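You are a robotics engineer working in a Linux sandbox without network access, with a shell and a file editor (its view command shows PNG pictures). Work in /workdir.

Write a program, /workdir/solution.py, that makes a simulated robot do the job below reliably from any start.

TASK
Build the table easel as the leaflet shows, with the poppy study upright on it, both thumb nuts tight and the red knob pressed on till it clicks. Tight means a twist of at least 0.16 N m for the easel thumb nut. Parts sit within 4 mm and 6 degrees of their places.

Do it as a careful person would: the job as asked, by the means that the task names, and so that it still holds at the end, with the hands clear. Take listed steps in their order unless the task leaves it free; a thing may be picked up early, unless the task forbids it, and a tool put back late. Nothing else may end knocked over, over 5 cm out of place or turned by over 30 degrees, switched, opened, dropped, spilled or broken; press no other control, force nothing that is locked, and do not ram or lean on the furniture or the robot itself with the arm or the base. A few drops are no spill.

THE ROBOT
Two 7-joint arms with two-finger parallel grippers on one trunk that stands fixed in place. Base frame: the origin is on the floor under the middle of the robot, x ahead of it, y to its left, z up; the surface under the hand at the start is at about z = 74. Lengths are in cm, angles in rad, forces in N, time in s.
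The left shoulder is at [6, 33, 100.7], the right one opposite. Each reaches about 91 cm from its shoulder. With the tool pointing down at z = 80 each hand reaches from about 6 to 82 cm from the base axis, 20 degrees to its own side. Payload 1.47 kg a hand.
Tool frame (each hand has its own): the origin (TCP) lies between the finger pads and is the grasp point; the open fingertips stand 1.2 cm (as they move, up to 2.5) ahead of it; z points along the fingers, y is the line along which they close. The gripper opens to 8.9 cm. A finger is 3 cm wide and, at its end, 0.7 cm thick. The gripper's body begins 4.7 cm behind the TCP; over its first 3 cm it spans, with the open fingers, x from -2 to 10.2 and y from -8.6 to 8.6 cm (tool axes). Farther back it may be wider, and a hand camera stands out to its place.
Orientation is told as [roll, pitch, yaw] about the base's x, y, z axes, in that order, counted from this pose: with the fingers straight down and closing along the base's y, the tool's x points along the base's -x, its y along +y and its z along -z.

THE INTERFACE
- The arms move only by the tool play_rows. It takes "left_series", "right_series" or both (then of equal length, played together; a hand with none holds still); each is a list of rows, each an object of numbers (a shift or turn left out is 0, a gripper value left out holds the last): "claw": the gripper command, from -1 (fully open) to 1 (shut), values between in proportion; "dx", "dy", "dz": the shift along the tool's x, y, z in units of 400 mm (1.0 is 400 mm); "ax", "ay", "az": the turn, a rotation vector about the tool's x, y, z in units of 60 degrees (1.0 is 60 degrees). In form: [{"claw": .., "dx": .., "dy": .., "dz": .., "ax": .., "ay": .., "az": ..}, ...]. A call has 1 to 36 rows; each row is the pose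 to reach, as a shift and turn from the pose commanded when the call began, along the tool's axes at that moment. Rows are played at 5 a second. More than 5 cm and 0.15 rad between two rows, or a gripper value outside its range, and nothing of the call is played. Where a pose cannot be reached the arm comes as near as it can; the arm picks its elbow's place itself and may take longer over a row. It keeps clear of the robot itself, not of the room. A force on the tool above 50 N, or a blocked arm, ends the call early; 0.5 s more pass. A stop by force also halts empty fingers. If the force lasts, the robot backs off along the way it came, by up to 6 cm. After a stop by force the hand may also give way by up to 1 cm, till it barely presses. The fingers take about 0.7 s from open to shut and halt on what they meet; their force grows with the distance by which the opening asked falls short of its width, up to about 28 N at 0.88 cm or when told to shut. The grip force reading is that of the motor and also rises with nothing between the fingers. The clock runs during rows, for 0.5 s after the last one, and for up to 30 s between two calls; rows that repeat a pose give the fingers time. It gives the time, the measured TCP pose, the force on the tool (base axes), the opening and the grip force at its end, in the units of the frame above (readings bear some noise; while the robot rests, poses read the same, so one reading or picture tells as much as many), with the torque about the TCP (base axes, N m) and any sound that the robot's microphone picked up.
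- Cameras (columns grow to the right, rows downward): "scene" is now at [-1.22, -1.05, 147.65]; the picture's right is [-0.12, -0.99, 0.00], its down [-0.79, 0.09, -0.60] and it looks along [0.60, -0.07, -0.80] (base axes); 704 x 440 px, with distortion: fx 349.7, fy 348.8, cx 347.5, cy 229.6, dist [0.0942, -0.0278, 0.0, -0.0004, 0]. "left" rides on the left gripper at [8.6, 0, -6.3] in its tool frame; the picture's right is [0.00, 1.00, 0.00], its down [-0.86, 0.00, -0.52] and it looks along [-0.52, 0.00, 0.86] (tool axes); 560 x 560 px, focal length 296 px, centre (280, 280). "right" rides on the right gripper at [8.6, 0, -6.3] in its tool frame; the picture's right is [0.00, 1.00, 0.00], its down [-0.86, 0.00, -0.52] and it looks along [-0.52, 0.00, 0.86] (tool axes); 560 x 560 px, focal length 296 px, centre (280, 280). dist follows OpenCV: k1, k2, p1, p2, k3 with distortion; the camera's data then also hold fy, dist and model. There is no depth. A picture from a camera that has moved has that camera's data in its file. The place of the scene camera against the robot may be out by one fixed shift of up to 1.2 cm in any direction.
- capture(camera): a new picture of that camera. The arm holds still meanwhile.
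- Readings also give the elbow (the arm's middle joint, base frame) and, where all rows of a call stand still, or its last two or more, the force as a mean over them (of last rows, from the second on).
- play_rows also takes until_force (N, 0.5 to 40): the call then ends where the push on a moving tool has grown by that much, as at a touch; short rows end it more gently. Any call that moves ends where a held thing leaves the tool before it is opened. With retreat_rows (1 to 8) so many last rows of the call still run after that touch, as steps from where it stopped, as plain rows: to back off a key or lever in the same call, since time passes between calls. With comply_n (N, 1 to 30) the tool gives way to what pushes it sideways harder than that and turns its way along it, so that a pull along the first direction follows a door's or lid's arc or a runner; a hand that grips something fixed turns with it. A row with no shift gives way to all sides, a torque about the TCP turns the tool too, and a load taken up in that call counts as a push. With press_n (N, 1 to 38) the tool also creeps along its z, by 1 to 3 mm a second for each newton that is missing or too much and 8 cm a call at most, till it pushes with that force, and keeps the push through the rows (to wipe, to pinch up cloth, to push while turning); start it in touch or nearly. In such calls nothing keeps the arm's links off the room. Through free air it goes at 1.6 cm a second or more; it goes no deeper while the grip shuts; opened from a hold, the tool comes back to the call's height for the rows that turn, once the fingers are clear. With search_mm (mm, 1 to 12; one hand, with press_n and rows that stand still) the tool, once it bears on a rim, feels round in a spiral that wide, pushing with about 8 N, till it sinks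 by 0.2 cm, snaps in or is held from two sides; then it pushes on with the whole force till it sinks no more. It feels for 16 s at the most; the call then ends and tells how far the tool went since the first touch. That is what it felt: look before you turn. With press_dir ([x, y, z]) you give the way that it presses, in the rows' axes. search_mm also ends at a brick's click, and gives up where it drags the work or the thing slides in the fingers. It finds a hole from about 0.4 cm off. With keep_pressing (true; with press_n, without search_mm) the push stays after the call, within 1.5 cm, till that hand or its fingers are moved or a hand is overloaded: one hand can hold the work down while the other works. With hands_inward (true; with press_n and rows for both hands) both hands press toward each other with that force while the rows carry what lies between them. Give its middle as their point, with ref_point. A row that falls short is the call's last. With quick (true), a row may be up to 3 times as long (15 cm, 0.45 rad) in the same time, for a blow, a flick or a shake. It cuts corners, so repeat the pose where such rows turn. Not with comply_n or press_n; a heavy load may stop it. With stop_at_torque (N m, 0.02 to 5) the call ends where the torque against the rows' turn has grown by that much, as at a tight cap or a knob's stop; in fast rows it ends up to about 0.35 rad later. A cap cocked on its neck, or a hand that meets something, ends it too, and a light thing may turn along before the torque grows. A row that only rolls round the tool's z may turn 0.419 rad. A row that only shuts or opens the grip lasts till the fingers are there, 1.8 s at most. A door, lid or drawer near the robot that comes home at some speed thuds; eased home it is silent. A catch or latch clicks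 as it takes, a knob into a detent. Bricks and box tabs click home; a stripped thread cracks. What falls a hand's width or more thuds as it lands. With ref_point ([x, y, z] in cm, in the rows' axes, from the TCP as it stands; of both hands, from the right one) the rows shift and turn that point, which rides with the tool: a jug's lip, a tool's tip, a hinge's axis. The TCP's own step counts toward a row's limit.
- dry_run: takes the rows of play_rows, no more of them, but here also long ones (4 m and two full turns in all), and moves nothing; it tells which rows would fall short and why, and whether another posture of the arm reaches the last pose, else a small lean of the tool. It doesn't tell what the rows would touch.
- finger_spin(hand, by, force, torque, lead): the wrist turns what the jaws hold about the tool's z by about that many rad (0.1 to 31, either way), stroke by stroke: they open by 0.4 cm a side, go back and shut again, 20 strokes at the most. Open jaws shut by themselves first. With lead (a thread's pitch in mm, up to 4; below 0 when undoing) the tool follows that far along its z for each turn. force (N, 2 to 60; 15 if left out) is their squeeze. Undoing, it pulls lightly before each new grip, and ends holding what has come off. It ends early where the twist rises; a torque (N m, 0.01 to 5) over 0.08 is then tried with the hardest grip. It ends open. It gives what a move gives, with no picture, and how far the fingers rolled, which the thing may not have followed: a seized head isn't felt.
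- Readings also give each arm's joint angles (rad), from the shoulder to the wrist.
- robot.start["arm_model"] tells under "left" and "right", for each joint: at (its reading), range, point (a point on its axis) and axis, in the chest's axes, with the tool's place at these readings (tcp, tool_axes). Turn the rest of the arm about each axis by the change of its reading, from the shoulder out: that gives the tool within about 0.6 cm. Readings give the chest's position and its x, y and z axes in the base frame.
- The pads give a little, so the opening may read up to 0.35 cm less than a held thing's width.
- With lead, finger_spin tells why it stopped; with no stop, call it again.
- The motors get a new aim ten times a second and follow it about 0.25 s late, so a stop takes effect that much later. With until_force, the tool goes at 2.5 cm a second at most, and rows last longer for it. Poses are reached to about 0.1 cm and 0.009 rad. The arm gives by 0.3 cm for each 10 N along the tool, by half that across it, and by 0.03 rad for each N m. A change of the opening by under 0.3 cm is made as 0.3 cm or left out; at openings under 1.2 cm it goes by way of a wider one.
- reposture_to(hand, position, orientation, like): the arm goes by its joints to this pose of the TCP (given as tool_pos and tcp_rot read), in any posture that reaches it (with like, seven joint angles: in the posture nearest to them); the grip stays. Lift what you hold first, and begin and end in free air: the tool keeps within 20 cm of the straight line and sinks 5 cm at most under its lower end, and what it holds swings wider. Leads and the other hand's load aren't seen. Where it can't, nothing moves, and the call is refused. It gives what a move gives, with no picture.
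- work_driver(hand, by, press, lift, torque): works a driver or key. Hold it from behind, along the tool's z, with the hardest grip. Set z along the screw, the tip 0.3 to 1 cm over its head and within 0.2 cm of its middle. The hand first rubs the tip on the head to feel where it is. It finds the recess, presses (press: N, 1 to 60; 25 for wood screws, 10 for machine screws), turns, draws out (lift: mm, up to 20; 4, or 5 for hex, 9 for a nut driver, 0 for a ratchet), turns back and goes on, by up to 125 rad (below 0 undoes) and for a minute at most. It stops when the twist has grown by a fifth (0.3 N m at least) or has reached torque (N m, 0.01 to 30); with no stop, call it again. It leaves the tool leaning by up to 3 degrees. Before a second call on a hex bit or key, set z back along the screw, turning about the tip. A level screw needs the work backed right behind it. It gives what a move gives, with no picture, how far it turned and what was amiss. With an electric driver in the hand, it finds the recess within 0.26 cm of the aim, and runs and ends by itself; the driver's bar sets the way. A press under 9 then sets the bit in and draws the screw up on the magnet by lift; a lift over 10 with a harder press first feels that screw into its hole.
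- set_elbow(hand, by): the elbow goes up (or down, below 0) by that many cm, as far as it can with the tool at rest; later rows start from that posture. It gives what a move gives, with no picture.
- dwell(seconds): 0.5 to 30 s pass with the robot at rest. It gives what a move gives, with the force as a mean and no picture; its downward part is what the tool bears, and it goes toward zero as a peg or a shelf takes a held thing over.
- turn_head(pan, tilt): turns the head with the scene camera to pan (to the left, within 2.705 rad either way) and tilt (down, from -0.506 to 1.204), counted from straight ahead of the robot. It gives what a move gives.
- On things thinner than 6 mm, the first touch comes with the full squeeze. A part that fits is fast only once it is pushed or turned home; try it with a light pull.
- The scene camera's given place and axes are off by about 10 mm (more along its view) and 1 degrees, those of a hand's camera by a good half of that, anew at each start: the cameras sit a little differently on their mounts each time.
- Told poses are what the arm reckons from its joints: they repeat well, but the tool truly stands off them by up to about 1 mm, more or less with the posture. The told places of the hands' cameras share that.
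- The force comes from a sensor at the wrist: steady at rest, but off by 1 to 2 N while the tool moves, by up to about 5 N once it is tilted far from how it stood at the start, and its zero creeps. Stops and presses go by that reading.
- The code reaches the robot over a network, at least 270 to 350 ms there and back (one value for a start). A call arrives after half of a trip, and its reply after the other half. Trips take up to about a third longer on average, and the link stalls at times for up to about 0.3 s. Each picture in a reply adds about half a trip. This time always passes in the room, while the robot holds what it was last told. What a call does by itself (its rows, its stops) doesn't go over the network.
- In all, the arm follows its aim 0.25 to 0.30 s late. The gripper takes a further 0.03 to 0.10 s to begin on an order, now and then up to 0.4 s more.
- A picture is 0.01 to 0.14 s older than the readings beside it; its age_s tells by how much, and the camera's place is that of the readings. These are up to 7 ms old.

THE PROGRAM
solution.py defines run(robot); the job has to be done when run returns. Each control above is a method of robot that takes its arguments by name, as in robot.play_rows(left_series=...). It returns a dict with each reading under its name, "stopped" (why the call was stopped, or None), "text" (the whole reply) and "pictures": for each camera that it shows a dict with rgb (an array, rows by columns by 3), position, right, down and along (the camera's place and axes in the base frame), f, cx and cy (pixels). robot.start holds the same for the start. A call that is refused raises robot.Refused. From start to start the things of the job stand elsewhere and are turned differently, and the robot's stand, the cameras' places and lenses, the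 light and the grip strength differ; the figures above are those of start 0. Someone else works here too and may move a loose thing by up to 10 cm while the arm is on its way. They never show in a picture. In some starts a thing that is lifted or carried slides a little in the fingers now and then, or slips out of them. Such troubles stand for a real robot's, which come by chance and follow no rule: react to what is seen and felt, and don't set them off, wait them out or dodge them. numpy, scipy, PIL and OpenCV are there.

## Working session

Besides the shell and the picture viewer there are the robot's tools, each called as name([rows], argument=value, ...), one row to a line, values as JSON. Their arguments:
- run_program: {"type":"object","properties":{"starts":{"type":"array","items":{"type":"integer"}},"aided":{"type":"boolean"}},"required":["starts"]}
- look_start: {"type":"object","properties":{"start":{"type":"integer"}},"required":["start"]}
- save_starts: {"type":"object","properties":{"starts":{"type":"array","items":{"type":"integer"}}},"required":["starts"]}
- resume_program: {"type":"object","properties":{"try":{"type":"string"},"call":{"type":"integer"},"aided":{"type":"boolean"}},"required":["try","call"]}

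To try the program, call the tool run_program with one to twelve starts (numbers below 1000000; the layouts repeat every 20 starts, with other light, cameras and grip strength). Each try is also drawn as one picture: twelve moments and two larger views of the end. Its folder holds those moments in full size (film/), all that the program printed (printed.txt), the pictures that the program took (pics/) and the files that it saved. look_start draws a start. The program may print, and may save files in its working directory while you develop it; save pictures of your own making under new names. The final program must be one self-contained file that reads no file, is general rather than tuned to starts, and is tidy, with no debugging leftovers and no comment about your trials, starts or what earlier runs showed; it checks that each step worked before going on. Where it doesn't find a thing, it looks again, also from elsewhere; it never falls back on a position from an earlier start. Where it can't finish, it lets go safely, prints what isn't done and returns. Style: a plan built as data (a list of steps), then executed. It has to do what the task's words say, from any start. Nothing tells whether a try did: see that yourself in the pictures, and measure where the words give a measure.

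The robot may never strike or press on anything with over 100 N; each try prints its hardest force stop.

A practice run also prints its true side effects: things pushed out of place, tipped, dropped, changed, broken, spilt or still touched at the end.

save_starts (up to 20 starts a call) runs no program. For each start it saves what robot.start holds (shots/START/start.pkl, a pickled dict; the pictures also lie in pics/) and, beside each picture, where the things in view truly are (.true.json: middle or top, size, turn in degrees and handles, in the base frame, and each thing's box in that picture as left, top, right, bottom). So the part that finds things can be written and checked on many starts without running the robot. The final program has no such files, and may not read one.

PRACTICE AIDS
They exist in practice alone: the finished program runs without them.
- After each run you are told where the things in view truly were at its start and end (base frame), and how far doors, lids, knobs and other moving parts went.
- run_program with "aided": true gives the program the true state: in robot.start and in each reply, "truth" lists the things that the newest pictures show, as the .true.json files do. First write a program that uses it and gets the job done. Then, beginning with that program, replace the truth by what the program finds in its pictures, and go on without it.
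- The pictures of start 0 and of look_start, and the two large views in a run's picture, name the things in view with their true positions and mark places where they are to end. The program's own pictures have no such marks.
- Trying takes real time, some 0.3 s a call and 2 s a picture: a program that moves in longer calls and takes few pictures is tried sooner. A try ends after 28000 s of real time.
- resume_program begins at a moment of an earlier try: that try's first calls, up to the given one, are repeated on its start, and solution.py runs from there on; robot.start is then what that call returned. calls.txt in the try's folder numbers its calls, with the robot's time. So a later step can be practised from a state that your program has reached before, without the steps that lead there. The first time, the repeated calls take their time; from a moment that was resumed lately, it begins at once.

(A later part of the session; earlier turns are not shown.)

```bash
cd /workdir; cat src/b_shapes.py; sed -n 1,330p src/f_parts.py
```

```text
# ---------------------------------------------------------------------------- shapes

def even_ranks(n):
    """n numbers in 0..1 such that those under any limit lie evenly along the list."""
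    return (np.arange(n) * 0.61803398875 + 0.3) % 1


class Shape:
    """What a thing looks like (edge points, round flanks) and the room that it takes (boxes)."""
    SPACING = 0.12

    def __init__(self):
        self.edges = np.zeros((0, 14))    # point, tangent, the two faces' normals, rank, spacing
        self.flanks = []
        self.marks = []
        self.hull = Boxes()
        self.core = Boxes()

    @property
    def body(self):
        """The hull without pegs and studs."""
        volume = self.hull.half.prod(1)
        return self.hull[volume > 0.03 * volume.max()]

    def mark(self, look, normal, *points):
        """Points that have a telling look from the side of the normal."""
        self.marks.append((look, np.array(points, float), normal))
        return self

    def _add(self, points, tangents, normal_a, normal_b, spacing):
        n = len(points)
        columns = [np.broadcast_to(v, (n, 3)) for v in (points, tangents, normal_a, normal_b)]
        columns += [even_ranks(n), [spacing] * n]
        self.edges = np.vstack([self.edges, np.column_stack(columns)])
        return self

    def line(self, a, b, normal_a, normal_b):
        a, b = np.asarray(a, float), np.asarray(b, float)
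        length = np.linalg.norm(b - a)
        inset = min(0.12, length / 3) / length
        shares = np.linspace(inset, 1 - inset, max(1, int(length / self.SPACING) - 1))
        return self._add(a + shares[:, None] * (b - a), unit(b - a), normal_a, normal_b,
                         self.SPACING)

    def ring(self, middle, axis, radius, hole=False, faces=((1, 0), (0, 1))):
        """A round edge; faces gives its two faces' normals as (along the axis, outward)."""
        n = max(24, int(2 * PI * radius / self.SPACING))
        a = (np.arange(n)[:, None] + 0.5) * 2 * PI / n
        u = unit(np.cross(axis, X if abs(axis[0]) < 0.5 else Y))
        out = np.cos(a) * u + np.sin(a) * np.cross(axis, u)
        normals = [unit(s * axis + r * out) for s, r in (((1, 0), (1, 0)) if hole else faces)]
        return self._add(middle + radius * out, np.cross(axis, out), *normals, 2 * PI * radius / n)

    def window(self, x, y, z, half_x, half_y, side=1):
        """The rim of an oblong hole in a level face."""
        c = [(x + i * half_x, y + j * half_y, z) for i, j in ((-1, -1), (1, -1), (1, 1), (-1, 1))]
        for k in range(4):
            self.line(c[k - 1], c[k], side * Z, np.cross(Z, unit(np.subtract(c[k], c[k - 1]))))
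        return self

    def prism(self, outline, axis, lo, hi, ends=(True, True)):
        """A counter-clockwise outline, drawn out along x (outline in y, z) or z (in x, y)."""
        u, v, w = (Y, Z, X) if axis == "x" else (X, Y, Z)
        corners = np.array([a * u + b * v for a, b in outline])
        sides = np.roll(corners, -1, 0) - corners
        normals = unit(np.cross(sides, w))
        for k, corner in enumerate(corners):
            for level, face in itertools.compress(((lo, -w), (hi, w)), ends):
                self.line(corner + level * w, corner + sides[k] + level * w, normals[k], face)
            if np.cross(normals[k - 1], normals[k]) @ w > 0.55:
                self.line(corner + lo * w, corner + hi * w, normals[k - 1], normals[k])
        return self

    def solid(self, lo, hi):
        self.hull += Boxes.of((lo, hi))
        self.core += Boxes.of((lo, hi)).grown(-0.03)
        return self

    def slab(self, lo, hi, *holes):
        """A solid with oblong holes (x, y, half x, half y) through it, in their order along x."""
        ends = [lo[0], *(x + side * half for x, _, half, _ in holes for side in (-1, 1)), hi[0]]
        pieces = [((a, lo[1], lo[2]), (b, hi[1], hi[2])) for a, b in zip(ends[::2], ends[1::2])]
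        for x, y, half_x, half_y in holes:
            self.window(x, y, lo[2], half_x, half_y, -1).window(x, y, hi[2], half_x, half_y)
            pieces += [((x - half_x - 0.1, a, lo[2]), (x + half_x + 0.1, b, hi[2]))
                       for a, b in ((lo[1], y - half_y), (y + half_y, hi[1]))]
        self.hull += Boxes.of((lo, hi))
        self.core += Boxes.of(*pieces).grown(-0.03)
        return self

    def block(self, lo, hi):
        outline = [(lo[0], lo[1]), (hi[0], lo[1]), (hi[0], hi[1]), (lo[0], hi[1])]
        return self.prism(outline, "z", lo[2], hi[2]).solid(lo, hi)

    def rod(self, radius, lo, hi, axis=Z, ends=(True, True)):
        """A cylinder about an axis through the origin."""
        for level, side in itertools.compress(((lo, -axis), (hi, axis)), ends):
            self.ring(level * axis, side, radius)
        return self.cone((radius, lo), (radius, hi), axis)

    def cone(self, bottom, top, axis=Z):
        """A round flank between two pairs of radius and height."""
        (below, lo), (above, hi) = bottom, top
        self.flanks.append((lo * axis, hi * axis, below, above))
        upright, radius = SAME if axis[2] else turn(X, -PI / 2), (below + above) / 2
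        for angle in np.arange(4) * PI / 4 if radius > 1.5 else (0, PI / 2):
            wide, narrow = radius * np.array((0.97, 0.4) if radius > 1.5 else (1.0, 0.65))
            self.hull += Boxes.of(((-wide, -narrow, lo), (wide, narrow, hi))).at(
                upright @ turn(Z, angle))
        inner = 0.68 * min(below, above)
        self.core += Boxes.of(((-inner, -inner, lo + 0.03), (inner, inner, hi - 0.03))).at(upright)
        return self

    def outline(self, eye, spacing):
        """Points and tangents of the edges that face the eye, about spacing (rad) apart."""
        e = self.edges
        sight = eye - e[:, :3]
        distance = np.linalg.norm(sight, axis=1)
        facing = np.maximum((e[:, 6:9] * sight).sum(1), (e[:, 9:12] * sight).sum(1)) / distance
        across = np.linalg.norm(np.cross(e[:, 3:6], sight), axis=1) / distance
        keep = (facing > 0.03) & (e[:, 12] * spacing < e[:, 13] * across / distance)
        points, tangents = [e[keep, :3]], [e[keep, 3:6]]
        for a, b, near, other in self.flanks:
            length = np.linalg.norm(b - a)
            axis = (b - a) / length
            height = (eye - a) @ axis
            out = eye - a - height * axis
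            far, radius = np.linalg.norm(out), near + (other - near) * height / length
            if far > 1.2 * abs(radius):
                n = max(1, int(length * far / np.linalg.norm(eye - (a + b) / 2) ** 2 / spacing))
                for side in (-1, 1):
                    normal = (radius * out + side * np.sqrt(far ** 2 - radius ** 2)
                              * np.cross(axis, out)) / far ** 2
                    slant = b - a + (other - near) * normal
                    points.append(a + near * normal + (np.arange(n)[:, None] + 0.5) / n * slant)
                    tangents.append(np.tile(unit(slant), (n, 1)))
        points, tangents = np.vstack(points), np.vstack(tangents)
        keep = ~self.core.hide(points, eye)
        return points[keep], tangents[keep]


# ---------------------------------------------------------------------------- the parts

def base_shape():
    arc = [(11.5, 7.55), (11.37, 7.87), (11.05, 8.0)]
    half = arc + [(-x, y) for x, y in arc[::-1]]
    shape = Shape().prism(half + [(-x, -y) for x, y in half], "z", 0, 2.8, ends=(False, True))
    for x in (-7.5, 7.5):
        shape.window(x, 2, 2.8, 0.84, 0.84).window(x, 5.05, 2.8, 0.54, 1.84)
    shape.ring((-7, -5, 2.8), Z, 2.27, hole=True).ring((7, -5, 2.8), Z, 1.87, hole=True)
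    return shape.window(0, 2, 2.8, 1.04, 0.54).solid((-11.5, -8, 0), (11.5, 8, 2.8))


def upright_shape():
    shape = Shape().block((-0.8, -0.8, 0), (0.8, 0.8, 17.3))
    shape.rod(0.27, 17.3, 19.7, ends=(False, True))
    for side in (-Y, Y):
        shape.ring(0.8 * side + 5.6 * Z, side, 0.44, hole=True)
    for side in (-X, X, -Y, Y):
        shape.mark("hole" if side[1] else "no hole", side,
                   *(0.8 * side + z * Z for z in (5.6, 4.4, 6.8)))
    return shape


def mast_shape():
    shape = Shape().block((-1, -0.5, 0), (1, 0.5, 23.6)).rod(0.3, 23.6, 24.4, ends=(False, True))
    for side in (-Y, Y):
        shape.mark("beech", side, 0.2 * side + 24.05 * Z)
    return shape


def study_shape():
    shape = Shape().block((-6.2, -0.25, 0), (6.2, 0.25, 13.8))
    for look, spots in (("paper", itertools.product((-5.2, 5.2), (4.5, 12.6))),
                        ("poppy", ((-2, 10), (-1, 9), (2.5, 7)))):
        for x, z in spots:
            shape.mark(look, -Y, (x, -0.25, z)).mark("no " + look, Y, (-x, 0.25, z))
    return shape


def brace_shape():
    outline = [(-1.55, 0), (2, 0), (2, 2.4), (-1, 4.8), (-2, 4.8), (-2, 2.05), (-1.55, 2.05)]
    shape = Shape().prism(outline, "x", -0.5, 0.5)
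    shape.solid((-0.5, -1.55, 0), (0.5, 2, 2.4)).solid((-0.5, -2, 2.05), (0.5, -1, 4.8))
    slope = Boxes.of(((-0.5, 0, -1.8), (0.5, 3.84, 0))).at(shift(0, -1, 4.8) @ turn(X, -0.6747))
    shape.hull += slope
    shape.core += slope.grown(-0.04)
    return shape


def ledge_shape():
    outline = [(-2.55, 0), (2.55, 0), (2.55, 1.4), (-0.75, 1.4), (-0.75, 2.2), (-1.25, 2.2),
               (-1.25, 1.4), (-2.05, 1.4), (-2.05, 2.2), (-2.55, 2.2)]
    shape = Shape().prism(outline, "x", -10, 10)
    shape.slab((-10, -2.55, 0), (10, 2.55, 1.4),
               (-7.5, 0.95, 0.88, 0.88), (0, 0.95, 1.09, 0.59), (7.5, 0.95, 0.88, 0.88))
    shape.solid((-10, -2.55, 1.3), (10, -2.05, 2.2))
    return shape.solid((-10, -1.25, 1.3), (10, -0.75, 2.2))


def rail_shape():
    shape = Shape().prism([(-1.2, 0), (1.2, 0), (1.2, 1.2), (-1.2, 1.2)], "x", -9.2, 9.2)
    for x, (z, face) in itertools.product((-7.5, 7.5), ((0, -Z), (1.2, Z))):
        shape.ring((x, 0, z), face, 0.38, hole=True)
    return shape.slab((-9.2, -1.2, 0), (9.2, 1.2, 1.2), (0, 0, 1.09, 0.59))


def clamp_shape():
    outline = [(-1.85, 0), (-1.3, 0), (-1.3, 0.6), (1.15, 0.6), (1.15, 0), (1.85, 0), (1.85, 1.8),
               (-1.85, 1.8)]
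    shape = Shape().prism(outline, "x", -2.6, 2.6)
    shape.slab((-2.6, -1.85, 0.6), (2.6, 1.85, 1.8), (0, 0.5, 1.06, 0.56))
    shape.solid((-2.6, -1.85, 0), (2.6, -1.3, 0.7)).solid((-2.6, 1.15, 0), (2.6, 1.85, 0.7))
    return shape.mark("dark", Z, (0, 0.6, 1.8)).mark("beech", Z, (0, -0.6, 1.8))


def washer_shape():
    shape = Shape().rod(1.0, 0, 0.3)
    return shape.ring(0 * Z, -Z, 0.34, hole=True).ring(0.3 * Z, Z, 0.34, hole=True)


def nut_shape():
    shape = Shape().rod(1.17, 0.42, 1.3).rod(0.7, 0, 0.42, ends=(True, False))
    return shape.ring(0 * Z, -Z, 0.3, hole=True).ring(1.3 * Z, Z, 0.3, hole=True)


def cup_shape(radius, height, inner):
    return Shape().rod(radius, 0, height).ring((0, 0, height), Z, inner, hole=True)


def knob_shape():
    profile = (0.89, 0), (0.89, 0.96), (1.03, 1.35), (1.09, 1.77), (0.49, 2.29)
    shape = Shape().ring(0 * Z, -Z, 0.89).ring(0 * Z, -Z, 0.32, hole=True)
    shape.ring(1.77 * Z, Z, 1.09, faces=((0.75, 0.66), (-0.14, 1)))
    shape.ring(2.29 * Z, Z, 0.49, faces=((1, 0), (0.75, 0.66)))
    for bottom, top in zip(profile, profile[1:]):
        shape.cone(bottom, top)
    return shape


def pin_shape():
    shape = Shape().rod(0.4, -2.52, 2.52, axis=Y)
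    for side in (-X, X, -Z, Z):
        shape.mark("brass", side, -1.5 * Y, 0 * Y, 1.5 * Y)
    return shape.ring(2.6 * Y, Y, 0.32, hole=True).ring(-2.6 * Y, -Y, 0.32, hole=True)


def tray_shape():
    shape = Shape().block((-7.4, -3, 0), (7.4, 3, 0.6))
    for x in (-5.7, -1.9):
        shape.solid((x - 0.7, -0.55, 0.6), (x + 0.7, 2.3, 1.6))
    for x in (1.9, 5.7):
        shape.block((x - 0.5, -2, 0.6), (x + 0.5, 2, 1.5))
    return shape


def leaflet_shape():
    slope = shift(0, 0, 0.5) @ turn(X, -0.495)
    shape = Shape().line((-21, 0, 0.5), (21, 0, 0.5), -Y, -Y)
    for x in (-21, 21):
        shape.line((x, 0, 0.5), moved(slope, (x, 0, 20)), Z - Y, Z - Y)
    shape.hull = Boxes.of(((-21.2, 0, 0), (21.2, 2, 31))).at(slope)
    shape.hull += Boxes.of(((-21.2, 0, 0), (21.2, 15, 1)))
    shape.core = shape.hull.grown(-0.4)
    return shape


SPARE = 6    # grips that cost this much serve only to carry a part, not to build it in


@dataclass(eq=False)
class Grip:
    """The tool's pose in a part's frame, the part's width there, how unwelcome the grip is, how
    far each finger opens, and how much farther the fingertips feel for what the part lies on."""
    T: np.ndarray
    width: float
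    cost: float
    play: float = 0.7
    dip: float = 0.0


def grips(points, pointing, cameras, width, leans, cost=0.0, play=0.7, dip=0.0, corner=False):
    """Grips whose fingertips reach as deep as a point, with the camera on one of the given sides.

    leans maps each lean about the line of closing to its cost; below 0 the hand leans toward the
    camera. With corner, a leaning fingertip has its leading corner near the point.
    """
    found = []
    for point, camera, (lean, extra) in itertools.product(points, cameras, leans.items()):
        square = pose(point, np.column_stack([camera, np.cross(pointing, camera), pointing]))
        tip = shift(corner * 0.7 * np.sign(lean), 0, -TIP_CORNER * abs(np.sin(lean)))
        T = square @ tip @ turn(Y, lean) @ shift(0, 0, -finger_reach(width))
        found.append(Grip(T, width, cost + extra, play, dip))
    return found


def slanted(point, side, width, top=Z):
    """Grips from between a side and the top, to turn a part that lies with one of them up so that
    the other is."""
    return (grips([point], -side, (top,), width, {-0.6: SPARE + 2.5})
            + grips([point], -side, (-top,), width, {0.98: SPARE + 2.5}))


@dataclass(eq=False)
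class Kind:
    """A sort of thing: its look, its grips, the ways in which it can lie (the usual one first),
    and either the turns that change nothing about it or the axis about which it is round."""
    name: str
    shape: Shape
    colour: str
    grips: list = ()
    lies: tuple = (SAME,)
    turns: tuple = (SAME,)
    axis: np.ndarray = None

    def __post_init__(self):
        self.rests = []
        for T in self.lies:
            corners = self.shape.body.at(T).corners().reshape(-1, 3)
            middle = (corners.min(0) + corners.max(0)) / 2
            self.rests.append(shift(-middle[0], -middle[1], -corners[:, 2].min()) @ T)
        corners = self.shape.body.corners().reshape(-1, 3)
        self.middle, self.half = (corners.min(0) + corners.max(0)) / 2, np.ptp(corners, axis=0) / 2
        self.swing = np.minimum(0.5 / np.sqrt((self.half ** 2).sum() - self.half ** 2), 0.25)
        if self.axis is not None:
            self.turns = [T @ turn(self.axis, k * PI / 8) for T in self.turns for k in range(16)]

    def makeshifts(self, T):
        """Grips from above on the thing in any pose, to take it out of a tight place. They close
        along its axes; those of a round thing are spun till the first lies level."""
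        up, spin, found = T[2, :3], SAME, []
        leans = {0: 0, 0.45: 1, -0.45: 1, 0.8: 2, -0.8: 2}
        play = 0.5 if self.half.max() > 3 else 0.35
        if self.axis is not None:
            level = np.cross(self.axis, up)
            spin = turn(self.axis, np.arctan2(np.cross(X, level) @ self.axis, X @ level))
        axes, floor = spin[:3, :3].T, self.shape.body.at(T @ spin).corners()[..., 2].min()
        for closing, half in zip(axes, self.half):
            if half > 3.5 or abs(closing @ up) > 0.72:
                continue
            down = unit(closing * (closing @ up) - up)
            side = np.cross(closing, down)
            k = (abs(axes @ side) * self.half).argmax()
            curved = self.axis is not None and abs((closing + axes[k]) @ self.axis) < 0.5
            span = 0.8 if curved else min(self.half[k] + 0.4, 5.5)
            for share in np.linspace(-1, 1, 5 if span > 2 else 3):
                point = self.middle + share * span * axes[k]
                height = moved(T, point)[2] - max(floor, TABLE)
                for short, dip in ((0, 0.2), (max(0.6 * height, 0.3), 0.5)):
                    found += grips([point + (min(height - 0.15, 1.2) - short) * down], down,
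                                   (side, -side), 2 * half, leans, SPARE + 2.2 + abs(share) + dip,
                                   play, dip * (height < 0.5), corner=True)
        return found

    def like(self, A, B, cm, rad):
        """Whether two poses of this kind of thing are much the same."""
        agreement = np.einsum("ij,kij->k", A[:3, :3], B[:3, :3] @ np.array(self.turns)[:, :3, :3])
        return (np.linalg.norm(moved(A, self.middle) - moved(B, self.middle)) < cm
                and agreement.max() > 1 + 2 * np.cos(rad))

    def suited(self, wishes, *rests):
        """Those of the wishes (arm, grip) that come from above when it lies in one of the ways."""
        poses = np.reshape([rest @ spin for rest in rests for spin in self.turns], (-1, 4, 4))
        return {(arm, grip): cost for (arm, grip), cost in wishes.items()
                if ((poses @ grip.T)[:, 2, 2] < -0.4).any()}

    def stands_round(self, T):
        """Whether it is round about the vertical in a pose."""
        return self.axis is not None and abs(T[2, :3] @ self.axis) > 0.9

    def lies_as_usual(self, T):
        return max(T[2, :3] @ spin[:3, :3] @ self.rests[0][2, :3] for spin in self.turns) > 0.9

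    def settled(self, T):
        """The place on the table and the way of lying that it would tip into, and by what angle."""
        axes = np.array([(T @ spin @ inv(rest))[:3, :3]
                         for rest in self.rests for spin in self.turns])
        k = axes[:, 2, 2].argmax()
        yaw = np.arctan2(axes[k, 1, 0] - axes[k, 0, 1], axes[k, 0, 0] + axes[k, 1, 1])
        return (flat(*moved(T, self.middle)[:2], yaw), self.rests[k // len(self.turns)],
                np.arccos(min(axes[k, 2, 2], 1)))


HALF_TURN = (SAME, turn(Z, PI))
ON_BACK, ON_SIDE, OVER = turn(X, -PI / 2), turn(Y, PI / 2), turn(Y, PI)
FAR = {0.55: SPARE, 0.8: SPARE + 0.5, 1.0: SPARE + 1}    # leans that fetch a thing from far off
LEANS = {0: 0, 0.3: 0.5, -0.3: 0.5}
CUPS = {0.35: 0, 0.6: 0.3, -0.35: 0.5, 0: 0.5, -0.6: 0.8, 0.85: 0.8, -0.85: 1.2}
POSTS = {-0.26: 0, -0.1: 0.6, -0.45: 1.0}

KINDS = {kind.name: kind for kind in (
    Kind("base", base_shape(), "beech", (
        grips([(-7, -7.3, 1.5)], -Z, (X, -X), 1.4, {0: 0, 0.25: 1}, play=1.1)
        + grips([(-10.05, -5, 1.5)], -Z, (Y, -Y), 2.9, {0: 0, 0.25: 1}, play=1.1)
        + grips([(7, -7.06, 1.5)], -Z, (X, -X), 1.88, {0: 0.7, 0.25: 1.7}, play=0.75)
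        + grips([(9.81, -5, 1.5)], -Z, (Y, -Y), 3.38, {0: 0.7, 0.25: 1.7}, play=0.75)
        + grips([(-10.05, -5, 1.5)], -Z, (-Y,), 2.9, {-0.25: 3}, play=1.1)
        + grips([(9.81, -5, 1.5)], -Z, (-Y,), 3.38, {-0.25: 3.7}, play=0.75))),
    Kind("leaflet", leaflet_shape(), "white"),
    Kind("tray", tray_shape(), "walnut"),
    Kind("stand", Shape().block((-6.9, -3, 0), (6.9, 3, 3.3)), "walnut"),
    Kind("study", study_shape(), "white",
         grips([(-3.5, 0, 12.1), (3.5, 0, 12.1)], -Z, (X, -X), 0.5, LEANS), (ON_BACK,)),
    Kind("ledge", ledge_shape(), "beech", (
        grips([(4.25, 0, 0.15)], -Z, (X,), 5.1, {0.2: 0})
        + grips([(-4.25, 0, 0.15)], -Z, (-X,), 5.1, {0.2: 0})
        + grips([(x, 0, 0.2) for x in (-4, 0, 4)], -Z, (X, -X), 5.1, LEANS, SPARE)
        + grips([(x, -1.65, 1.52) for x in (-4, 0, 4)], -Z, (X, -X), 1.8, {0: 3}, SPARE, 0.45)
        + grips([(x, 0, 0.9) for x in (-5, -2, 2, 5)], Z, (X, -X), 5.1, {0: 0}, SPARE)
        + grips([(x, 0.4, 0.7) for x in (-4, 4)], -Y, (X, -X), 1.4, {0: 0}, SPARE)
        + grips([(x, -0.4, 1.1) for x in (-4, 4)], Y, (X, -X), 2.2, {0: 0}, SPARE)),
        (SAME, OVER @ turn(X, 0.238), ON_BACK, inv(ON_BACK))),
    Kind("rail", rail_shape(), "beech", (
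        grips([(-3.75, 0, 0.2), (3.75, 0, 0.2)], -Z, (X,), 2.4, {0: 0, 0.25: 0.5, -0.25: 0.7})
        + grips([(-3.75, 0.8, 0.6), (3.75, 0.8, 0.6)], Y, (X,), 1.2, LEANS, SPARE)),
        (SAME, ON_BACK), HALF_TURN + tuple(shift(0, 0, 1.2) @ OVER @ T for T in HALF_TURN)),
    Kind("upright", upright_shape(), "beech", (
        grips([(0, 0.6, 9), (0, 0.6, 11)], Y, (Z,), 1.6, POSTS)
        + grips([(0.6, 0, 9)], X, (Z,), 1.6, POSTS, 1)
        + grips([(0, 0.6, z) for z in (4, 9, 14)], Y, (Z, -Z), 1.6, {0: 0, 0.5: 0.5}, SPARE)
        + grips([(0.6, 0, z) for z in (4, 9, 14)], X, (Z, -Z), 1.6, {0: 0, 0.5: 0.5}, SPARE)),
        (ON_BACK, ON_SIDE @ ON_BACK), HALF_TURN),
    Kind("mast", mast_shape(), "walnut", (
        grips([(0, 0.35, 11.5), (0, 0.35, 13.5)], Y, (Z,), 2.0, POSTS)
        + grips([(0, 0.35, z) for z in (7, 12, 17)], Y, (Z, -Z), 2.0, {0: 0, 0.4: 0.5}, SPARE)
        + grips([(0.7, 0, z) for z in (7, 17)], X, (Z, -Z), 1.0, {0: 0}, SPARE)),
        (ON_BACK, ON_SIDE @ ON_BACK), HALF_TURN),
    Kind("clamp", clamp_shape(), "beech", (
        grips([(0, 0, 0.75)], -Z, (Y, -Y), 5.2, LEANS, 0.3)
        + grips([(0, 0, 0.2)], -Z, (X, -X), 3.7, {**LEANS, **FAR})
        + grips([(0, 0, 0.2)], -Z, (Y, -Y), 5.2, FAR)
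        + grips([(0, 0, 1.55)], Z, (X, -X), 3.7, LEANS, SPARE)
        + grips([(0, 0, 1.55)], Z, (Y, -Y), 5.2, LEANS, SPARE)),
        (SAME, OVER, ON_BACK, inv(ON_BACK), ON_SIDE, inv(ON_SIDE))),
    Kind("brace", brace_shape(), "walnut", (
        grips([(0, -0.1, 2.3)], -Z, (Y,), 1.0, {-0.46: 0, -0.62: 0.4})
        + grips([(0, -0.1, 2.3)], -Z, (-Y,), 1.0, {0.46: 1.5, 0.7: 0.8})
        + grips([(0, 0, 1.5)], -Z, (Y, -Y), 1.0, {0: SPARE, **FAR})
        + slanted((-0.35, 0, 1.45), X, 4.0) + slanted((0.35, 0, 1.45), -X, 4.0)),
        (SAME, ON_SIDE, inv(ON_SIDE), ON_BACK)),
    Kind("pot", cup_shape(2.18, 5.0, 1.94), "clay", (
        grips([(0, 0, 2.3)], -Z, (X,), 4.4, CUPS)
        + grips([(0, 0, 2.0)], Z, (X,), 4.4, LEANS, SPARE)),
        (SAME, ON_BACK, OVER), axis=Z),
    Kind("beaker", cup_shape(1.77, 6.2, 1.53), "green", (
        grips([(0, 0, 2.6)], -Z, (X,), 3.6, CUPS)
        + grips([(0, 0, 2.2)], Z, (X,), 3.6, LEANS, SPARE)),
        (SAME, ON_BACK, OVER), axis=Z),
    Kind("knob", knob_shape(), "red", (
        grips([(0, 0, 0.7)], -Z, (X,), 2.2, {0: 0}, corner=True)
        + grips([(0, 0, 0.3)], -Z, (X,), 2.2, FAR, corner=True)
        + slanted((-0.75, 0, 1.3), X, 2.2) + slanted((-0.75, 0, 1.05), X, 2.2, -Z)),
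        (SAME, turn(X, 0.11) @ ON_BACK, OVER), axis=Z),
    Kind("nut", nut_shape(), "brass", (
        grips([(0, 0, 0.25)], -Z, (X,), 2.35, {0: 0, **FAR}, corner=True)
        + slanted((-1.0, 0, 1.2), X, 2.35) + slanted((-1.0, 0, 0.25), X, 2.35, -Z)),
        (SAME, ON_BACK, OVER), axis=Z),
    Kind("washer", washer_shape(), "white", (
        grips([(0, 0, -0.2)], -Z, (X,), 2.0, {0: 0}, play=0.4)
        + grips([(0, 0, 0.15)], -Z, (X,), 2.0, {0: 3}, play=0.4, dip=0.35)),
        turns=(SAME, shift(0, 0, 0.3) @ OVER), axis=Z),
    Kind("pin", pin_shape(), "brass", (
        grips([(0, -2.35, -1.25)], -Z, (-Y,), 0.8, {-0.44: 0}, play=0.5)
        + grips([(0, -2.6, -1.1)], -Z, (-Y,), 0.8, {-0.2: 0.6, 0: 1.2}, play=0.5)
        + grips([(0, y, -0.2) for y in (-3.1, -2.5, 0)], -Z, (Y, -Y), 0.8, {0: SPARE}, play=0.4,
                dip=0.3)),
        turns=HALF_TURN, axis=Y))}
HOLDERS = dict(stand=[("study", shift(0, 0, 0.6))],
               tray=[("pin", shift(-5.7, 0, 2)), ("pin", shift(-1.9, 0, 2)),
                     ("washer", shift(1.9, 0, 1.5)), ("washer", shift(5.7, 0, 1.5))])
```

```bash
cd /workdir; cat src/j_build.py
```

```text
# ---------------------------------------------------------------------------- the plan

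@dataclass(eq=False)
class Step:
    """One step of the leaflet.

    seat: the part's pose on the base. approach: where it comes from, in the base's axes.
    gates: the holes or posts that it meets on the way, each as a list of (point on the part,
    name of an earlier step, point on that step's part). finish: the Builder method that brings it
    home through the last gate. way: its direction of travel, in its own axes. beyond: how far past
    its seat it is pushed to make sure that it bears; below 0 it is let go that much short of it.
    peek: a place beside the first gate from which the part hides nothing. otherwise: another way
    to the same end.
    """
    name: str
    kind: str
    seat: np.ndarray = None
    approach: tuple = ()
    gates: tuple = ()
    finish: str = "push_home"
    way: tuple = (0, 0, -1)
    beyond: float = 0.4
    peek: tuple = ()
    otherwise: object = None


FOOT = 0.8           # height of the feet of everything that stands in the base
THREAD_PITCH = 1.0   # mm
NUT_TORQUE = 0.22    # N m, with a margin over the 0.16 that counts as tight
NUT_TRAVEL = 28      # rad; a nut that stops sooner than that is not yet down
HOPELESS = 50        # the cost of a step that no hand can do
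O = (0, 0, 0)
SIDES = (("right", 7.5), ("left", -7.5))


def pin_step(side, x, face, otherwise=None):
    """A pin that goes into an upright from the front (face -1) or from the back (face 1)."""
    return Step(f"{side} pin", "pin", shift(x, 2, FOOT + 5.6) @ HALF_TURN[face > 0],
                (0, 6.4 * face, 0), [[((0, 2.6, 0), f"{side} upright", (0, 0.8 * face, 5.63))]],
                way=(0, 1, 0), beyond=-0.07 * face, otherwise=otherwise)


PLAN = [
    Step("base", "base"),
    *(Step(f"{side} upright", "upright", shift(x, 2, FOOT), (0, 0, 5.2),
           [[(O, "base", (x, 2, 2.8))]]) for side, x in SIDES),
    *(Step(f"{side} brace", "brace", shift(x, 4.825, FOOT), (0, 1.8, 5),
           [[((0, 0.225, 0), "base", (x, 5.05, 2.8))]]) for side, x in SIDES),
    *(pin_step(side, x, -1, pin_step(side, x, 1)) for side, x in SIDES),
    Step("ledge", "ledge", shift(0, 1.05, FOOT + 6), (0, 0, 16),
         [[((x, 0.95, 0), f"{side} upright", (0, 0, 17.3)) for side, x in SIDES]],
         beyond=-1.5, peek=(0, -3.5, 3.6)),
    Step("mast", "mast", shift(0, 2, FOOT), (0, 0, 10.7),
         [[(O, "ledge", (0, 0.95, 1.4))], [(O, "base", (0, 2, 2.8))]]),
    Step("cross rail", "rail", shift(0, 2, FOOT + 17.3), (0, 0, 9.3),
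         [[(O, "mast", (0, 0, 23.6))],
          [((x, 0, 0), f"{side} upright", (0, 0, 19.7)) for side, x in SIDES]], peek=(0, -3, 2)),
    *(Step(f"{side} washer", "washer", shift(x, 2, FOOT + 18.5), (0, 0, 4),
           [[(O, f"{side} upright", (0, 0, 19.7))]], beyond=-0.45) for side, x in SIDES),
    *(Step(f"{side} thumb nut", "nut", shift(x, 2, FOOT + 18.8), (0, 0, 4),
           [[(O, f"{side} upright", (0, 0, 19.7))]], "screw_down") for side, x in SIDES),
    Step("poppy study", "study", shift(0, -0.62, FOOT + 7.42) @ turn(X, -0.08), (0, -2, 4),
         [[(O, "ledge", (0, -1.65, 2.2))]]),
    Step("top clamp", "clamp", shift(0, 1.5, FOOT + 20.5), (0, 0, 6.2),
         [[((0, 0.5, 0.6), "mast", (0, 0, 23.6))]]),
    Step("red knob", "knob", shift(0, 2, FOOT + 23.6), (0, 0, 3.6),
         [[(O, "mast", (0, 0, 24.4))]], "click_on"),
    Step("water pot", "pot", shift(-7, -5, FOOT), (0, -1, 5), [[(O, "base", (-7, -5, 2.8))]]),
    Step("brush beaker", "beaker", shift(7, -5, FOOT), (0, -1, 5), [[(O, "base", (7, -5, 2.8))]]),
]


# ---------------------------------------------------------------------------- building

class Thrust:
    """A held part on its way through a gate. Depths count from the gate's mouth."""
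    STANDOFF = -0.45
    INSIDE = 0.35

    def __init__(self, arm, at_gate, way):
        self.arm, self.at_gate, self.way = arm, at_gate, way

    def depth(self, tool=None):
        return ((self.arm.tool if tool is None else tool) - self.at_gate)[:3, 3] @ self.way

    def past(self, depth):
        return self.depth() > depth or self.arm.clicked

    def at(self, depth, line):
        """The tool's pose at a depth, on the line through another pose."""
        return pose((depth - self.depth(line)) * self.way) @ line

    def push(self, depth, force, step=0.1, line=None):
        """Goes on to a depth, on its own line or another, unless the push grows by force."""
        line = self.arm.aim if line is None else line
        goals = self.at(self.depth(), line), self.at(depth, line)
        self.arm.move(*goals, step=step, until_force=force)
        LOG("pushed", round(self.depth(), 2), "of", round(depth, 2))
        return self.depth()

    def probe(self, depth, enough, force, radii, line, step=0.1):
        """Backs off and pushes again, on lines round the given one, till it gets deep enough."""
        side = unit(np.cross(self.way, (1, 2, 3)))
        for radius in radii:
            for angle in np.linspace(0, 2 * PI, int(45 * radius) + 1, endpoint=False):
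                if self.past(enough):
                    return
                self.arm.move(self.at(self.depth() - 0.3, self.arm.aim))
                aside = pose(radius * moved(turn(self.way, angle), side))
                self.push(depth, force, step, aside @ line)

    def enter(self, rubbing):
        """Gets the part in. If the rim stops it, it rubs or hops round till it finds the hole."""
        if 0.1 < self.push(0.6, 3, line=self.at_gate) < 0.5:
            self.push(0.7, 4)
        if not rubbing:
            self.probe(0.6, self.INSIDE, 3, (0.12, 0.24), self.at_gate)
        elif not self.past(self.INSIDE):
            self.arm.press(self.way, 8, search_mm=3)
            LOG("felt", self.arm.tool[:3, 3] - self.at_gate[:3, 3])
        return self.past(self.INSIDE)

    def slide(self, depth, enough, force, step=0.1):
        """Pushes on to a depth. A part that binds too soon is pushed harder if the table backs
        that, and then eased this way and that."""
        if not self.past(depth - 0.05):
            self.push(depth, force, step)
        if not self.past(enough):
            self.push(depth, force * (1 + abs(self.way[2])), step)
        self.probe(depth, enough, force, [0.08], self.arm.aim, step)
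        return self.past(enough - 0.3)


class Builder(Handler):
    """Carries out the steps of the plan."""
    WORK_ROOM = Boxes.of(((-16, -20, 0), (16, 14, 9)))

    def __init__(self, robot):
        super().__init__(robot, Scene())
        self.built = {}
        self.site = None
        self.unchecked = None    # the step and part last let go, and whether it was felt to be home
        self.scene.base.seat = SAME

    # ---- the base is turned side-on to the robot, so that one hand has each of its faces

    def base_tracks(self, goals):
        """Ways for the base to the goals, as rows of (x, y, yaw), each with a cost."""
        T = self.scene.base.T
        start, share = np.r_[T[:2, 3], yaw_of(T)], np.linspace(0, 1, 9)[1:, None]
        detours = [(0, 5, 0), (0, -5, 0), *itertools.product((-8, -4), (-4, 0, 4), (0, 0.3))]
        for goal in goals:
            vias = [(start + goal) / 2, *start + np.multiply(detours, (1, 1, goal[2] - start[2]))]
            for k, via in enumerate(vias):
                length = np.linalg.norm((via - start)[:2]) + np.linalg.norm((goal - via)[:2])
                yield (0.05 * length + 0.3 * (k > 0),
                       np.vstack([start + share * (via - start), via + share * (goal - via)]))

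    def best_tracks(self, goals):
        """For each goal the way that disturbs the fewest parts and no fixture, and its cost."""
        scene, base = self.scene, self.scene.base
        costs, tracks = map(np.array, zip(*self.base_tracks(goals)))
        swept = base.shape.hull.at(flat(*tracks.reshape(-1, 3).T))
        for thing in scene.known([base] + scene.riders()):
            boxes = thing.shape.body.at(thing.T)
            now = base.shape.hull.at(base.T).clearance(boxes)[0]
            gaps = swept.clearance(boxes, 2).reshape(len(tracks), -1)
            costs += (gaps.min(1) < min(1.0, now - 0.2)) * (3 if thing in scene.movable() else 100)
        overhang = scene.near_edge - (swept.middle - swept.extent())[:, 0].reshape(len(tracks), -1)
        costs += 100 * (overhang[:, -1] > -0.5)
        by_goal = costs.reshape(len(goals), -1)
        best = by_goal.argmin(1) + np.arange(len(goals)) * by_goal.shape[1]
        return tracks[best], costs[best]

    def stages(self, base):
        """The steps that remain, each with what is then in the way if the base has this pose:
        the fixtures and the easel so far."""
        scene, easel = self.scene, self.scene.base.shape.hull.at(base)
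        gone = scene.movable() + [scene.base]
        for step in PLAN[1:]:
            gone = gone + scene.every(step.kind)
            if step.name not in self.built:
                yield step, scene.boxes(gone) + easel
            easel += KINDS[step.kind].shape.hull.at(base @ step.seat)

    def rehearse(self, site):
        """How awkward the remaining steps would be with the base at a site, or a little beyond."""
        base = shift(1.2) @ flat(*site)
        costs = [self.easiest(step, base, boxes)[0] for step, boxes in self.stages(base)]
        LOG("rehearsed", site, round(sum(costs), 1), np.round(costs, 1))
        return sum(costs)

    def make_room(self):
        """Moves the parts that would be much harder to take up with the easel beside them."""
        def effort(thing, boxes):
            parts = thing.T @ np.array(thing.kind.turns)
            found = self.stances(self.wishes(thing.kind), parts, thing.exit, boxes)
            return found[0].cost if found else HOPELESS

        stages = [(step.kind, boxes) for step, boxes in self.stages(self.scene.base.T)]
        for thing in self.scene.movable():
            now, then = stages[0][1], dict(stages)[thing.kind.name]
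            if (thing.shape.hull.at(thing.T).touch(self.work_room)
                    and effort(thing, then) > effort(thing, now) + 2.5):
                LOG("making room", thing.kind.name)
                self.shift_thing(thing, self.work_room)

    def choose_site(self):
        """A place for the base at which the hands can do every step."""
        sites = np.array(list(itertools.product(np.arange(44, 60, 2.5), np.arange(-16, 9, 3.0),
                                                (-0.3, -0.15, 0, 0.15, 0.3))))
        costs = self.best_tracks(sites)[1]
        promise, tried = costs + (((sites - (51, -6, 0)) / (6, 7, 0.25)) ** 2).sum(1), []
        while promise.min() < 100 and len(tried) < 14:
            k = promise.argmin()
            tried.append((costs[k] + self.rehearse(sites[k]), k))
            if len(tried) >= 4 and min(tried)[0] < HOPELESS:
                break
            promise += 4 * np.exp(-(((sites - sites[k]) / (3, 3.5, 0.18)) ** 2).sum(1))
        if not tried:
            raise Trouble("there is no room to turn the base")
        return sites[min(tried)[1]]

    def drag(self, track):
        """Drags the base along as much of the track as one grip allows."""
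        base, options = self.scene.base, []
        obstacles = self.scene.room() + self.scene.boxes([base])
        for stance in self.picks(base, self.wishes(base.kind)):
            if stance.sweep().touch(self.scene.easel(), 0.4):
                continue
            linkage, tools = stance.arm.linkage, track @ stance.grip.T
            hand = hand_boxes(stance.grip.width + 2 * stance.grip.play)
            gaps = hand.gaps(tools, obstacles)
            q, count = linkage.follow(stance.q[None], stance.T[None])[0], 0
            for tool, room in zip(tools, gaps):
                q, reached = linkage.follow(q, tool[None], 5)
                if (not reached[0] or room < 0.4 or linkage.strain(q)[0][0] > 2
                        or linkage.links(q).touch(obstacles, 1.5)):
                    break
                count += 1
            options.append((stance.cost - 5 * count / len(track), count, stance))
        _, count, stance = min([o for o in options if o[1]] or [(0, 0, None)], key=lambda o: o[0])
        if not count:
            raise Trouble("no hand can get at the base")
        arm = stance.arm
        swept = hand_boxes(WIDE_OPEN).at(track[:count] @ stance.grip.T)
        if self.other(arm).boxes().touch(swept.grown(12)):
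            self.retire(self.other(arm), swept.grown(6))
        if self.grasp(base, stance):
            LOG("drag", count, "of", len(track))
            try:
                lifted = [pose(0.12 * Z) @ T @ inv(base.local) for T in track[:count]]
                arm.play(arm.path(pose(0.12 * Z) @ arm.aim, *lifted, step=1.8)
                         + [pose(-0.12 * Z) @ lifted[-1]])
            finally:
                T = arm.tool @ inv(stance.grip.T)
                base.set(flat(*T[:2, 3], yaw_of(T)))
                self.let_go(arm)
            arm.move(pose(base.LIFT / 2) @ arm.aim)
            self.spread(arm)
            if not self.scene.confirms(self.look(arm), base):
                self.relocate(base, base.T[:3, 3])

    def draw_back(self, thing):
        """Drags the base away from a part that it hems in, and moves the part to a free place."""
        scene, base = self.scene, self.scene.base
        start = np.r_[base.T[:2, 3], yaw_of(base.T)]
        goals = [start + far * np.array([np.cos(angle), np.sin(angle), 0])
                 for far in (4, 7, 10) for angle in np.arange(8) * PI / 4]
        wishes = list(itertools.product(self.arms, thing.kind.grips + thing.makeshifts))
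        parts = thing.T @ np.array(thing.kind.turns)
        built = base.shape.hull + scene.easel().at(inv(base.T))
        for track, cost in sorted(zip(*self.best_tracks(goals)), key=lambda pair: pair[1]):
            things = scene.boxes([thing, base]) + built.grown(0.5).at(flat(*track[-1]))
            if cost < 100 and self.stances(wishes, parts, thing.exit, things):
                LOG("drawing back", track[-1] - start)
                self.clear(base.shape.hull.grown(0.75).at(flat(*track.T)), [thing])
                self.drag(flat(*track.T))
                return self.shift_thing(thing, self.work_room)

    def base_serves(self, step):
        """Whether the base is at its site, or near enough to it for a step."""
        scene, off = self.scene, np.array(gap(self.scene.base.T, flat(*self.site)))
        return (off < (1.2, 0.08)).all() or (
            (off < (3, 0.2)).all() and step.seat is not None
            and self.easiest(step, scene.base.T, scene.boxes(scene.loose()))[0] < HOPELESS)

    def place_base(self, step):
        """Brings the base to its site, or back there if it has strayed."""
        base = self.scene.base
        if self.site is None:
            self.site = self.choose_site()
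            self.work_room = self.WORK_ROOM.at(flat(*self.site))
        for _ in range(7):
            if self.base_serves(step):
< truncated lines 296-390 >
...an(0), axes)

    def hosts(self, gate):
        return list({self.built[name]: None for name in [n for _, n, _ in gate] + ["base"]})

    def blindness(self, tools, subjects, points, way):
        """How far, in cm, cameras on hands at these poses leave the part's place against its
        hosts in doubt, across its way. Subjects are (shape, pose), the part first."""
        fixed = Boxes.join(shape.core.at(T) for shape, T in subjects) + self.scene.boxes(
            [arm.load for arm in self.arms if arm.load], "core")
        hands = Boxes.join(hand_boxes(opening).at(tool)[:-3] for tool, opening in tools)
        total = np.tile(np.eye(3) / 0.3 ** 2, (len(points), 1, 1))
        for tool, _ in tools:
            camera = tool @ CAMERA
            eye, known = camera[:3, 3], np.tile(np.eye(3), (2, len(points), 1, 1))
            for k, (shape, T) in enumerate(subjects):
                edge, tangents = shape.outline(moved(inv(T), eye), 0.03)
                edge, tangents = moved(T, edge), tangents @ T[:3, :3].T
                local = moved(inv(camera), edge)
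                keep = abs(local[:, :2]).max(1) < 0.85 * local[:, 2]
                keep &= ~(fixed + hands).hide(edge, eye)
                pull = unit(np.cross(tangents, edge - eye))
                pull *= 500 / np.linalg.norm(local, axis=1, keepdims=True)
                near = keep / (1 + (np.linalg.norm(edge - points[:, None], axis=2) / 3.5) ** 2)
                known[min(k, 1)] += np.einsum("pn,ni,nj->pij", near, pull, pull)
            depth = 0.012 * (points - eye)
            total += np.linalg.inv(np.linalg.inv(known).sum(0) + depth[:, None] * depth[..., None])
        across = np.eye(3) - 0.9 * np.outer(way, way)
        return np.sqrt(np.einsum("ij,pji->p", across, np.linalg.inv(total)).max())

    def watch(self, step, gate, stance):
        """Brings the free hand's camera to where it best sees the part meet the gate."""
        arm, watcher = stance.arm, self.other(stance.arm)
        meeting = self.gate_pose(step, gate)
        way = meeting[:3, :3] @ step.way
        part = pose(Thrust.STANDOFF * way) @ meeting
        holder = part @ arm.load.kind.turns[stance.tag] @ inv(arm.load.local)
        points = moved(meeting, [point for point, _, _ in gate])
        subjects = [(arm.load.shape, part)] + [(host.shape, host.T) for host in self.hosts(gate)]
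        taken = stance.sweep() + arm.boxes() + arm.load.shape.hull.at(part)
        spread = np.ptp(points, axis=0).max()

        def flaw(tool):
            hands = (holder, arm.opening), (tool, WIDE_OPEN)
            return 40 * self.blindness(hands, subjects, points, way)

        if not self.take_viewpoint(watcher, points.mean(0), taken, flaw,
                                   reach=(14 + spread / 4, 24 + spread / 4)):
            self.retire(watcher, taken)

    def sight(self, step, gate, stance, earlier=()):
        """Measures the part against a gate. Gives the thrust that takes it through, how far it is
        off that line in cm and rad, and the sightings of the gate's hosts."""
        arm, own = stance.arm, [point for point, _, _ in gate]
        seen = self.check_load(arm, *self.hosts(gate), earlier=earlier)
        meeting = self.gate_pose(step, gate)
        part = arm.load.T @ inv(arm.load.kind.turns[stance.tag])
        thrust = Thrust(arm, meeting @ inv(part) @ arm.tool, meeting[:3, :3] @ step.way)
        aside = np.linalg.norm(np.cross(moved(inv(meeting) @ part, own) - own, step.way), axis=1)
        LOG("line up", (moved(inv(meeting) @ part, own) - own).round(3).tolist(), to_twist(inv(meeting) @ part)[3:])
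        return thrust, np.array([aside.max(), gap(meeting, part)[1]]), seen

    def line_up(self, step, gate, stance):
        """Brings the part to just before a gate and gives its thrust through that."""
        arm, earlier = stance.arm, []
        if step.peek and gate is step.gates[0]:
            part = arm.load.T @ inv(arm.load.kind.turns[stance.tag])
            goal = self.gate_pose(step, gate) @ pose(step.peek) @ inv(part) @ arm.tool
            arm.move(pose(max(goal[2, 3] - arm.aim[2, 3], 0) * Z) @ arm.aim, goal, step=2)
        for attempt in range(7):
            thrust, off, seen = self.sight(step, gate, stance, earlier)
            earlier = earlier or seen
            if ((off < np.array((0.11, 0.025)) * (1 + 0.19 * attempt)).all()
                    and abs(thrust.depth() - thrust.STANDOFF) < 0.3):
                return thrust
            if thrust.depth() > thrust.STANDOFF + 0.2:
                thrust.push(thrust.STANDOFF, 8, 0.5)
            thrust.push(thrust.STANDOFF, 6, 0.5, thrust.at_gate)
        raise Trouble(f"the {step.kind} cannot be lined up")

    # ---- bringing it home by feel

    def enter(self, step, gate, stance):
        """Gets the part into a gate and gives its thrust. Rubbing suits the firm base; the other
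        parts stand loose and would be dragged along by it. A level push that misses the hole only
        shoves the easel along, so it is checked by sight."""
        for attempt in range(3):
            self.watch(step, gate, stance)
            thrust = self.line_up(step, gate, stance)
            inside = thrust.enter(step.way[2] != 0 and (gate[0][1] == "base") != (attempt == 1))
            if inside and not step.way[2]:
                thrust.push(1.0, 4)
                thrust = self.sight(step, gate, stance)[0]
                inside = thrust.past(0.55)
            if inside:
                return thrust
            thrust.push(thrust.STANDOFF, 10, 0.3)
        raise Trouble(f"the {step.kind} does not go in")

    def push_home(self, step, stance):
        """Slides the part through its last gate to its seat."""
        point, name, host_point = step.gates[-1][0]
        travel = moved(step.seat, point) - moved(self.built[name].seat, host_point)
        home = travel @ step.seat[:3, :3] @ step.way + min(step.beyond, 0)
        thrust = self.enter(step, step.gates[-1], stance)
        if not ((home < thrust.depth() + 0.9 or thrust.slide(home - 0.5, home - 0.7, 5, 0.35))
                and thrust.slide(home + max(step.beyond, 0), home - 0.25, 4)):
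            raise Trouble(f"the {step.kind} is stuck on its way")
        LOG("left", home - thrust.depth())
        return True

    def screw_down(self, step, stance):
        """Sets the nut on its stud and turns it; tells whether it got tight."""
        arm = stance.arm
        self.watch(step, step.gates[-1], stance)
        thrust = self.line_up(step, step.gates[-1], stance)
        if thrust.push(0.8, 3, line=thrust.at_gate) > 0.68:
            raise Trouble("the nut does not meet its stud")
        swept = arm.hand().at([arm.tool @ turn(Z, k * PI / 8) for k in range(16)])
        if self.other(arm).boxes().touch(swept, 3):
            self.retire(self.other(arm), swept)
        turned = 0
        for _ in range(6):
            if not arm.command("finger_spin", hand=arm.side, by=31, lead=THREAD_PITCH,
                               torque=NUT_TORQUE):
                turned = np.inf    # no longer known
                continue
            arm.aim, reason = arm.tool, arm.reply["stopped"] or ""
            turned += arm.reply.get("fingers rolled") or 0
            LOG("SPIN", arm.tool[:3, 3], arm.reply.get("fingers rolled"), arm.reply.get("strokes"), arm.reply.get("heard"))
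            if "torque asked for" in reason and turned > NUT_TRAVEL:
                return True
            if "nothing" in reason:
                break
        return False

    def click_on(self, step, stance):
        """Presses the knob on, harder each time, till it is heard to click."""
        thrust = self.enter(step, step.gates[-1], stance)
        for force in (20, 30):
            if not stance.arm.clicked:
                thrust.push(2.2, force, 0.15)
                LOG("CLICK", stance.arm.tool[:3, 3], stance.arm.reply[stance.arm.side + "_contact_force"], stance.arm.reply.get("heard"))
        if not stance.arm.clicked:
            raise Trouble("the knob does not click")
        return True

    def put_in(self, step):
        """Fetches the step's part, brings it to its seat and lets go."""
        if step.otherwise:
            step = self.easiest(step, self.scene.base.T, self.scene.boxes(self.scene.loose()))[1]
        stance = self.fetch(step)
        arm, thing = stance.arm, stance.arm.load
        LOG("seating", arm.side, round(stance.cost, 2), step.approach)
        self.travel(arm, stance.hover, stance.q, stance.sweep())
        arm.engaged = True
        try:
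            for gate in step.gates[:-1]:
                self.enter(step, gate, stance).slide(1.2, 0.9, 4)
            finished = getattr(self, step.finish)(step, stance)
        except Trouble as trouble:
            LOG("TROUBLE in put_in", trouble)
            way = (self.scene.base.T @ step.seat)[:3, :3] @ step.way
            Thrust(arm, stance.hover, way).push(0, 15, 0.5)
            if self.still_holds(arm):
                raise
            finished = step.finish == "push_home"
        thing.set(step.seat, self.scene.base, step.seat)
        self.unchecked = step, thing, finished
        self.let_go(arm)
        self.spread(arm)

    def approve(self):
        """Counts the part that was last let go as built in, if it is seen to be. If not, it counts
        as loose: where it was seen or, if it was not seen, in an unknown place."""
        step, thing, finished = self.unchecked
        share, home = self.examine(step, thing)
        self.unchecked = None
        if home and finished:
            thing.seat, self.built[step.name] = step.seat, thing
            return
        if home and step.finish == "screw_down":
            raise Impasse("the nut does not get tight")
        if share < 0.52:
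            thing.guess, thing.carrier = None, None
        else:
            way = (self.scene.base.T @ step.seat)[:3, :3] @ step.way
            thing.set(thing.T, level=False)
            thing.exit = way * min(self.scene.base.T[:3, :3] @ step.approach @ way, -6)
        raise Trouble(f"the {step.kind} is not in its place")

    # ---- checking, and starting afresh

    def still_holds(self, arm):
        arm.play([arm.aim] * 3, 0)
        return arm.holds()

    def inspect(self, arm, thing):
        """A picture of a built-in part from a good place, if the arm can get to one."""
        base, middle = self.scene.base, moved(thing.T, thing.kind.middle)
        subjects = [(thing.shape, thing.T), (base.shape, base.T)]

        def flaw(tool):
            sight = unit((tool @ CAMERA)[:3, 3] - middle) @ thing.T[:3, :3]
            facing = max([sight @ normal for _, _, normal in thing.shape.marks], default=1)
            return (40 * self.blindness([(tool, WIDE_OPEN)], subjects, middle[None], 0 * Z)
                    + 10 * (facing < 0.4))

        there = self.take_viewpoint(arm, middle, self.other(arm).boxes(), flaw)
        return self.look(arm) if there else []

    def check_base(self):
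        """Finds the base anew unless both cameras' pictures agree with it; gives pictures."""
        base, views = self.scene.base, self.look(*self.arms)
        if not in_view(self.scene.sightings(base, views)) or self.scene.confirms(views, base):
            return views
        self.relocate(base, base.T[:3, 3])
        return self.look(*self.arms)

    def examine(self, step, thing):
        """Looks at a part that was let go at its seat. Gives the share of its edges that show, and
        whether it sits there. One that shows only faintly is taken to."""
        scene, views, helpers = self.scene, self.check_base(), list(self.arms)
        while True:
            seen = scene.measure(views, [thing, scene.base])[0]
            facing = scene.face(thing, views)
            share, home = support(seen), thing.kind.like(thing.local, step.seat, 0.3, 0.12)
            LOG("seated", step.name, to_twist(inv(step.seat) @ thing.local), "share", share, facing, home)
            if share > 0.75 and home and facing or not helpers:
                break
            thing.guess.T = thing.guess.nominal
            views += self.inspect(helpers.pop(), thing)
        if share < 0.65:
            thing.guess.T, home = thing.guess.nominal, share > 0.52
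        return share, home

    def recover(self, thorough):
        """Backs both hands off and finds out where things are after a mishap."""
        scene, near = self.scene, self.scene.base.T[:3, 3]
        for arm in self.arms:
            if arm.load and not self.still_holds(arm):
                near = arm.load.T[:3, 3]
                arm.load.guess, arm.load.carrier, arm.load = None, None, None
            arm.engaged = False
            self.withdraw(arm, 1.5)
            self.spread(arm)
        self.check_base()
        for thing in scene.things:
            if not thing.guess:
                self.relocate(thing, near)
        if thorough:
            scene.review(self.survey(), [])

    def loosen(self):
        """Gets out of a dead end: empties the hands and frees the parts that the easel hems in."""
        for arm in self.arms:
            self.unload(arm)
        for thing in self.scene.movable():
            if thing.misses["hemmed in"]:
                self.draw_back(thing)

    def do(self, step):
        """Carries out a step, starting it afresh after a mishap."""
        reasons, dead_end = [], False
        while len(reasons) < 9:
            try:
                if reasons:
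                    self.recover(thorough=reasons[-1] in reasons[:-1] or "astray" in reasons[-1])
                if dead_end:
                    self.loosen()
                if step.seat is None:
                    self.place_base(step)
                    self.make_room()
                    self.built[step.name] = self.scene.base
                    return
                if not self.unchecked:
                    self.place_base(step)
                    self.put_in(step)
                return self.approve()
            except Trouble as trouble:
                LOG("TROUBLE", trouble)
                dead_end = isinstance(trouble, NoWay) and str(trouble) in reasons
                reasons.append(str(trouble))
        raise Impasse(reasons[-1])

    def stand_down(self):
        """Sets down what the hands still hold and takes them clear of the work."""
        for action, arm in itertools.product((self.unload, self.retire), self.arms):
            arm.engaged = False
            with contextlib.suppress(Trouble):
                action(arm)


def run(robot):
    builder = Builder(robot)
    try:
        builder.take_stock()
        for step in PLAN:
            builder.do(step)
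    except (Trouble, Impasse, robot.Refused) as reason:
        print(f"Stopped: {reason}.")
    builder.stand_down()
    undone = [step.name for step in PLAN if step.name not in builder.built]
    print(f"Not done: {', '.join(undone)}." if undone else "The easel is built.")
```

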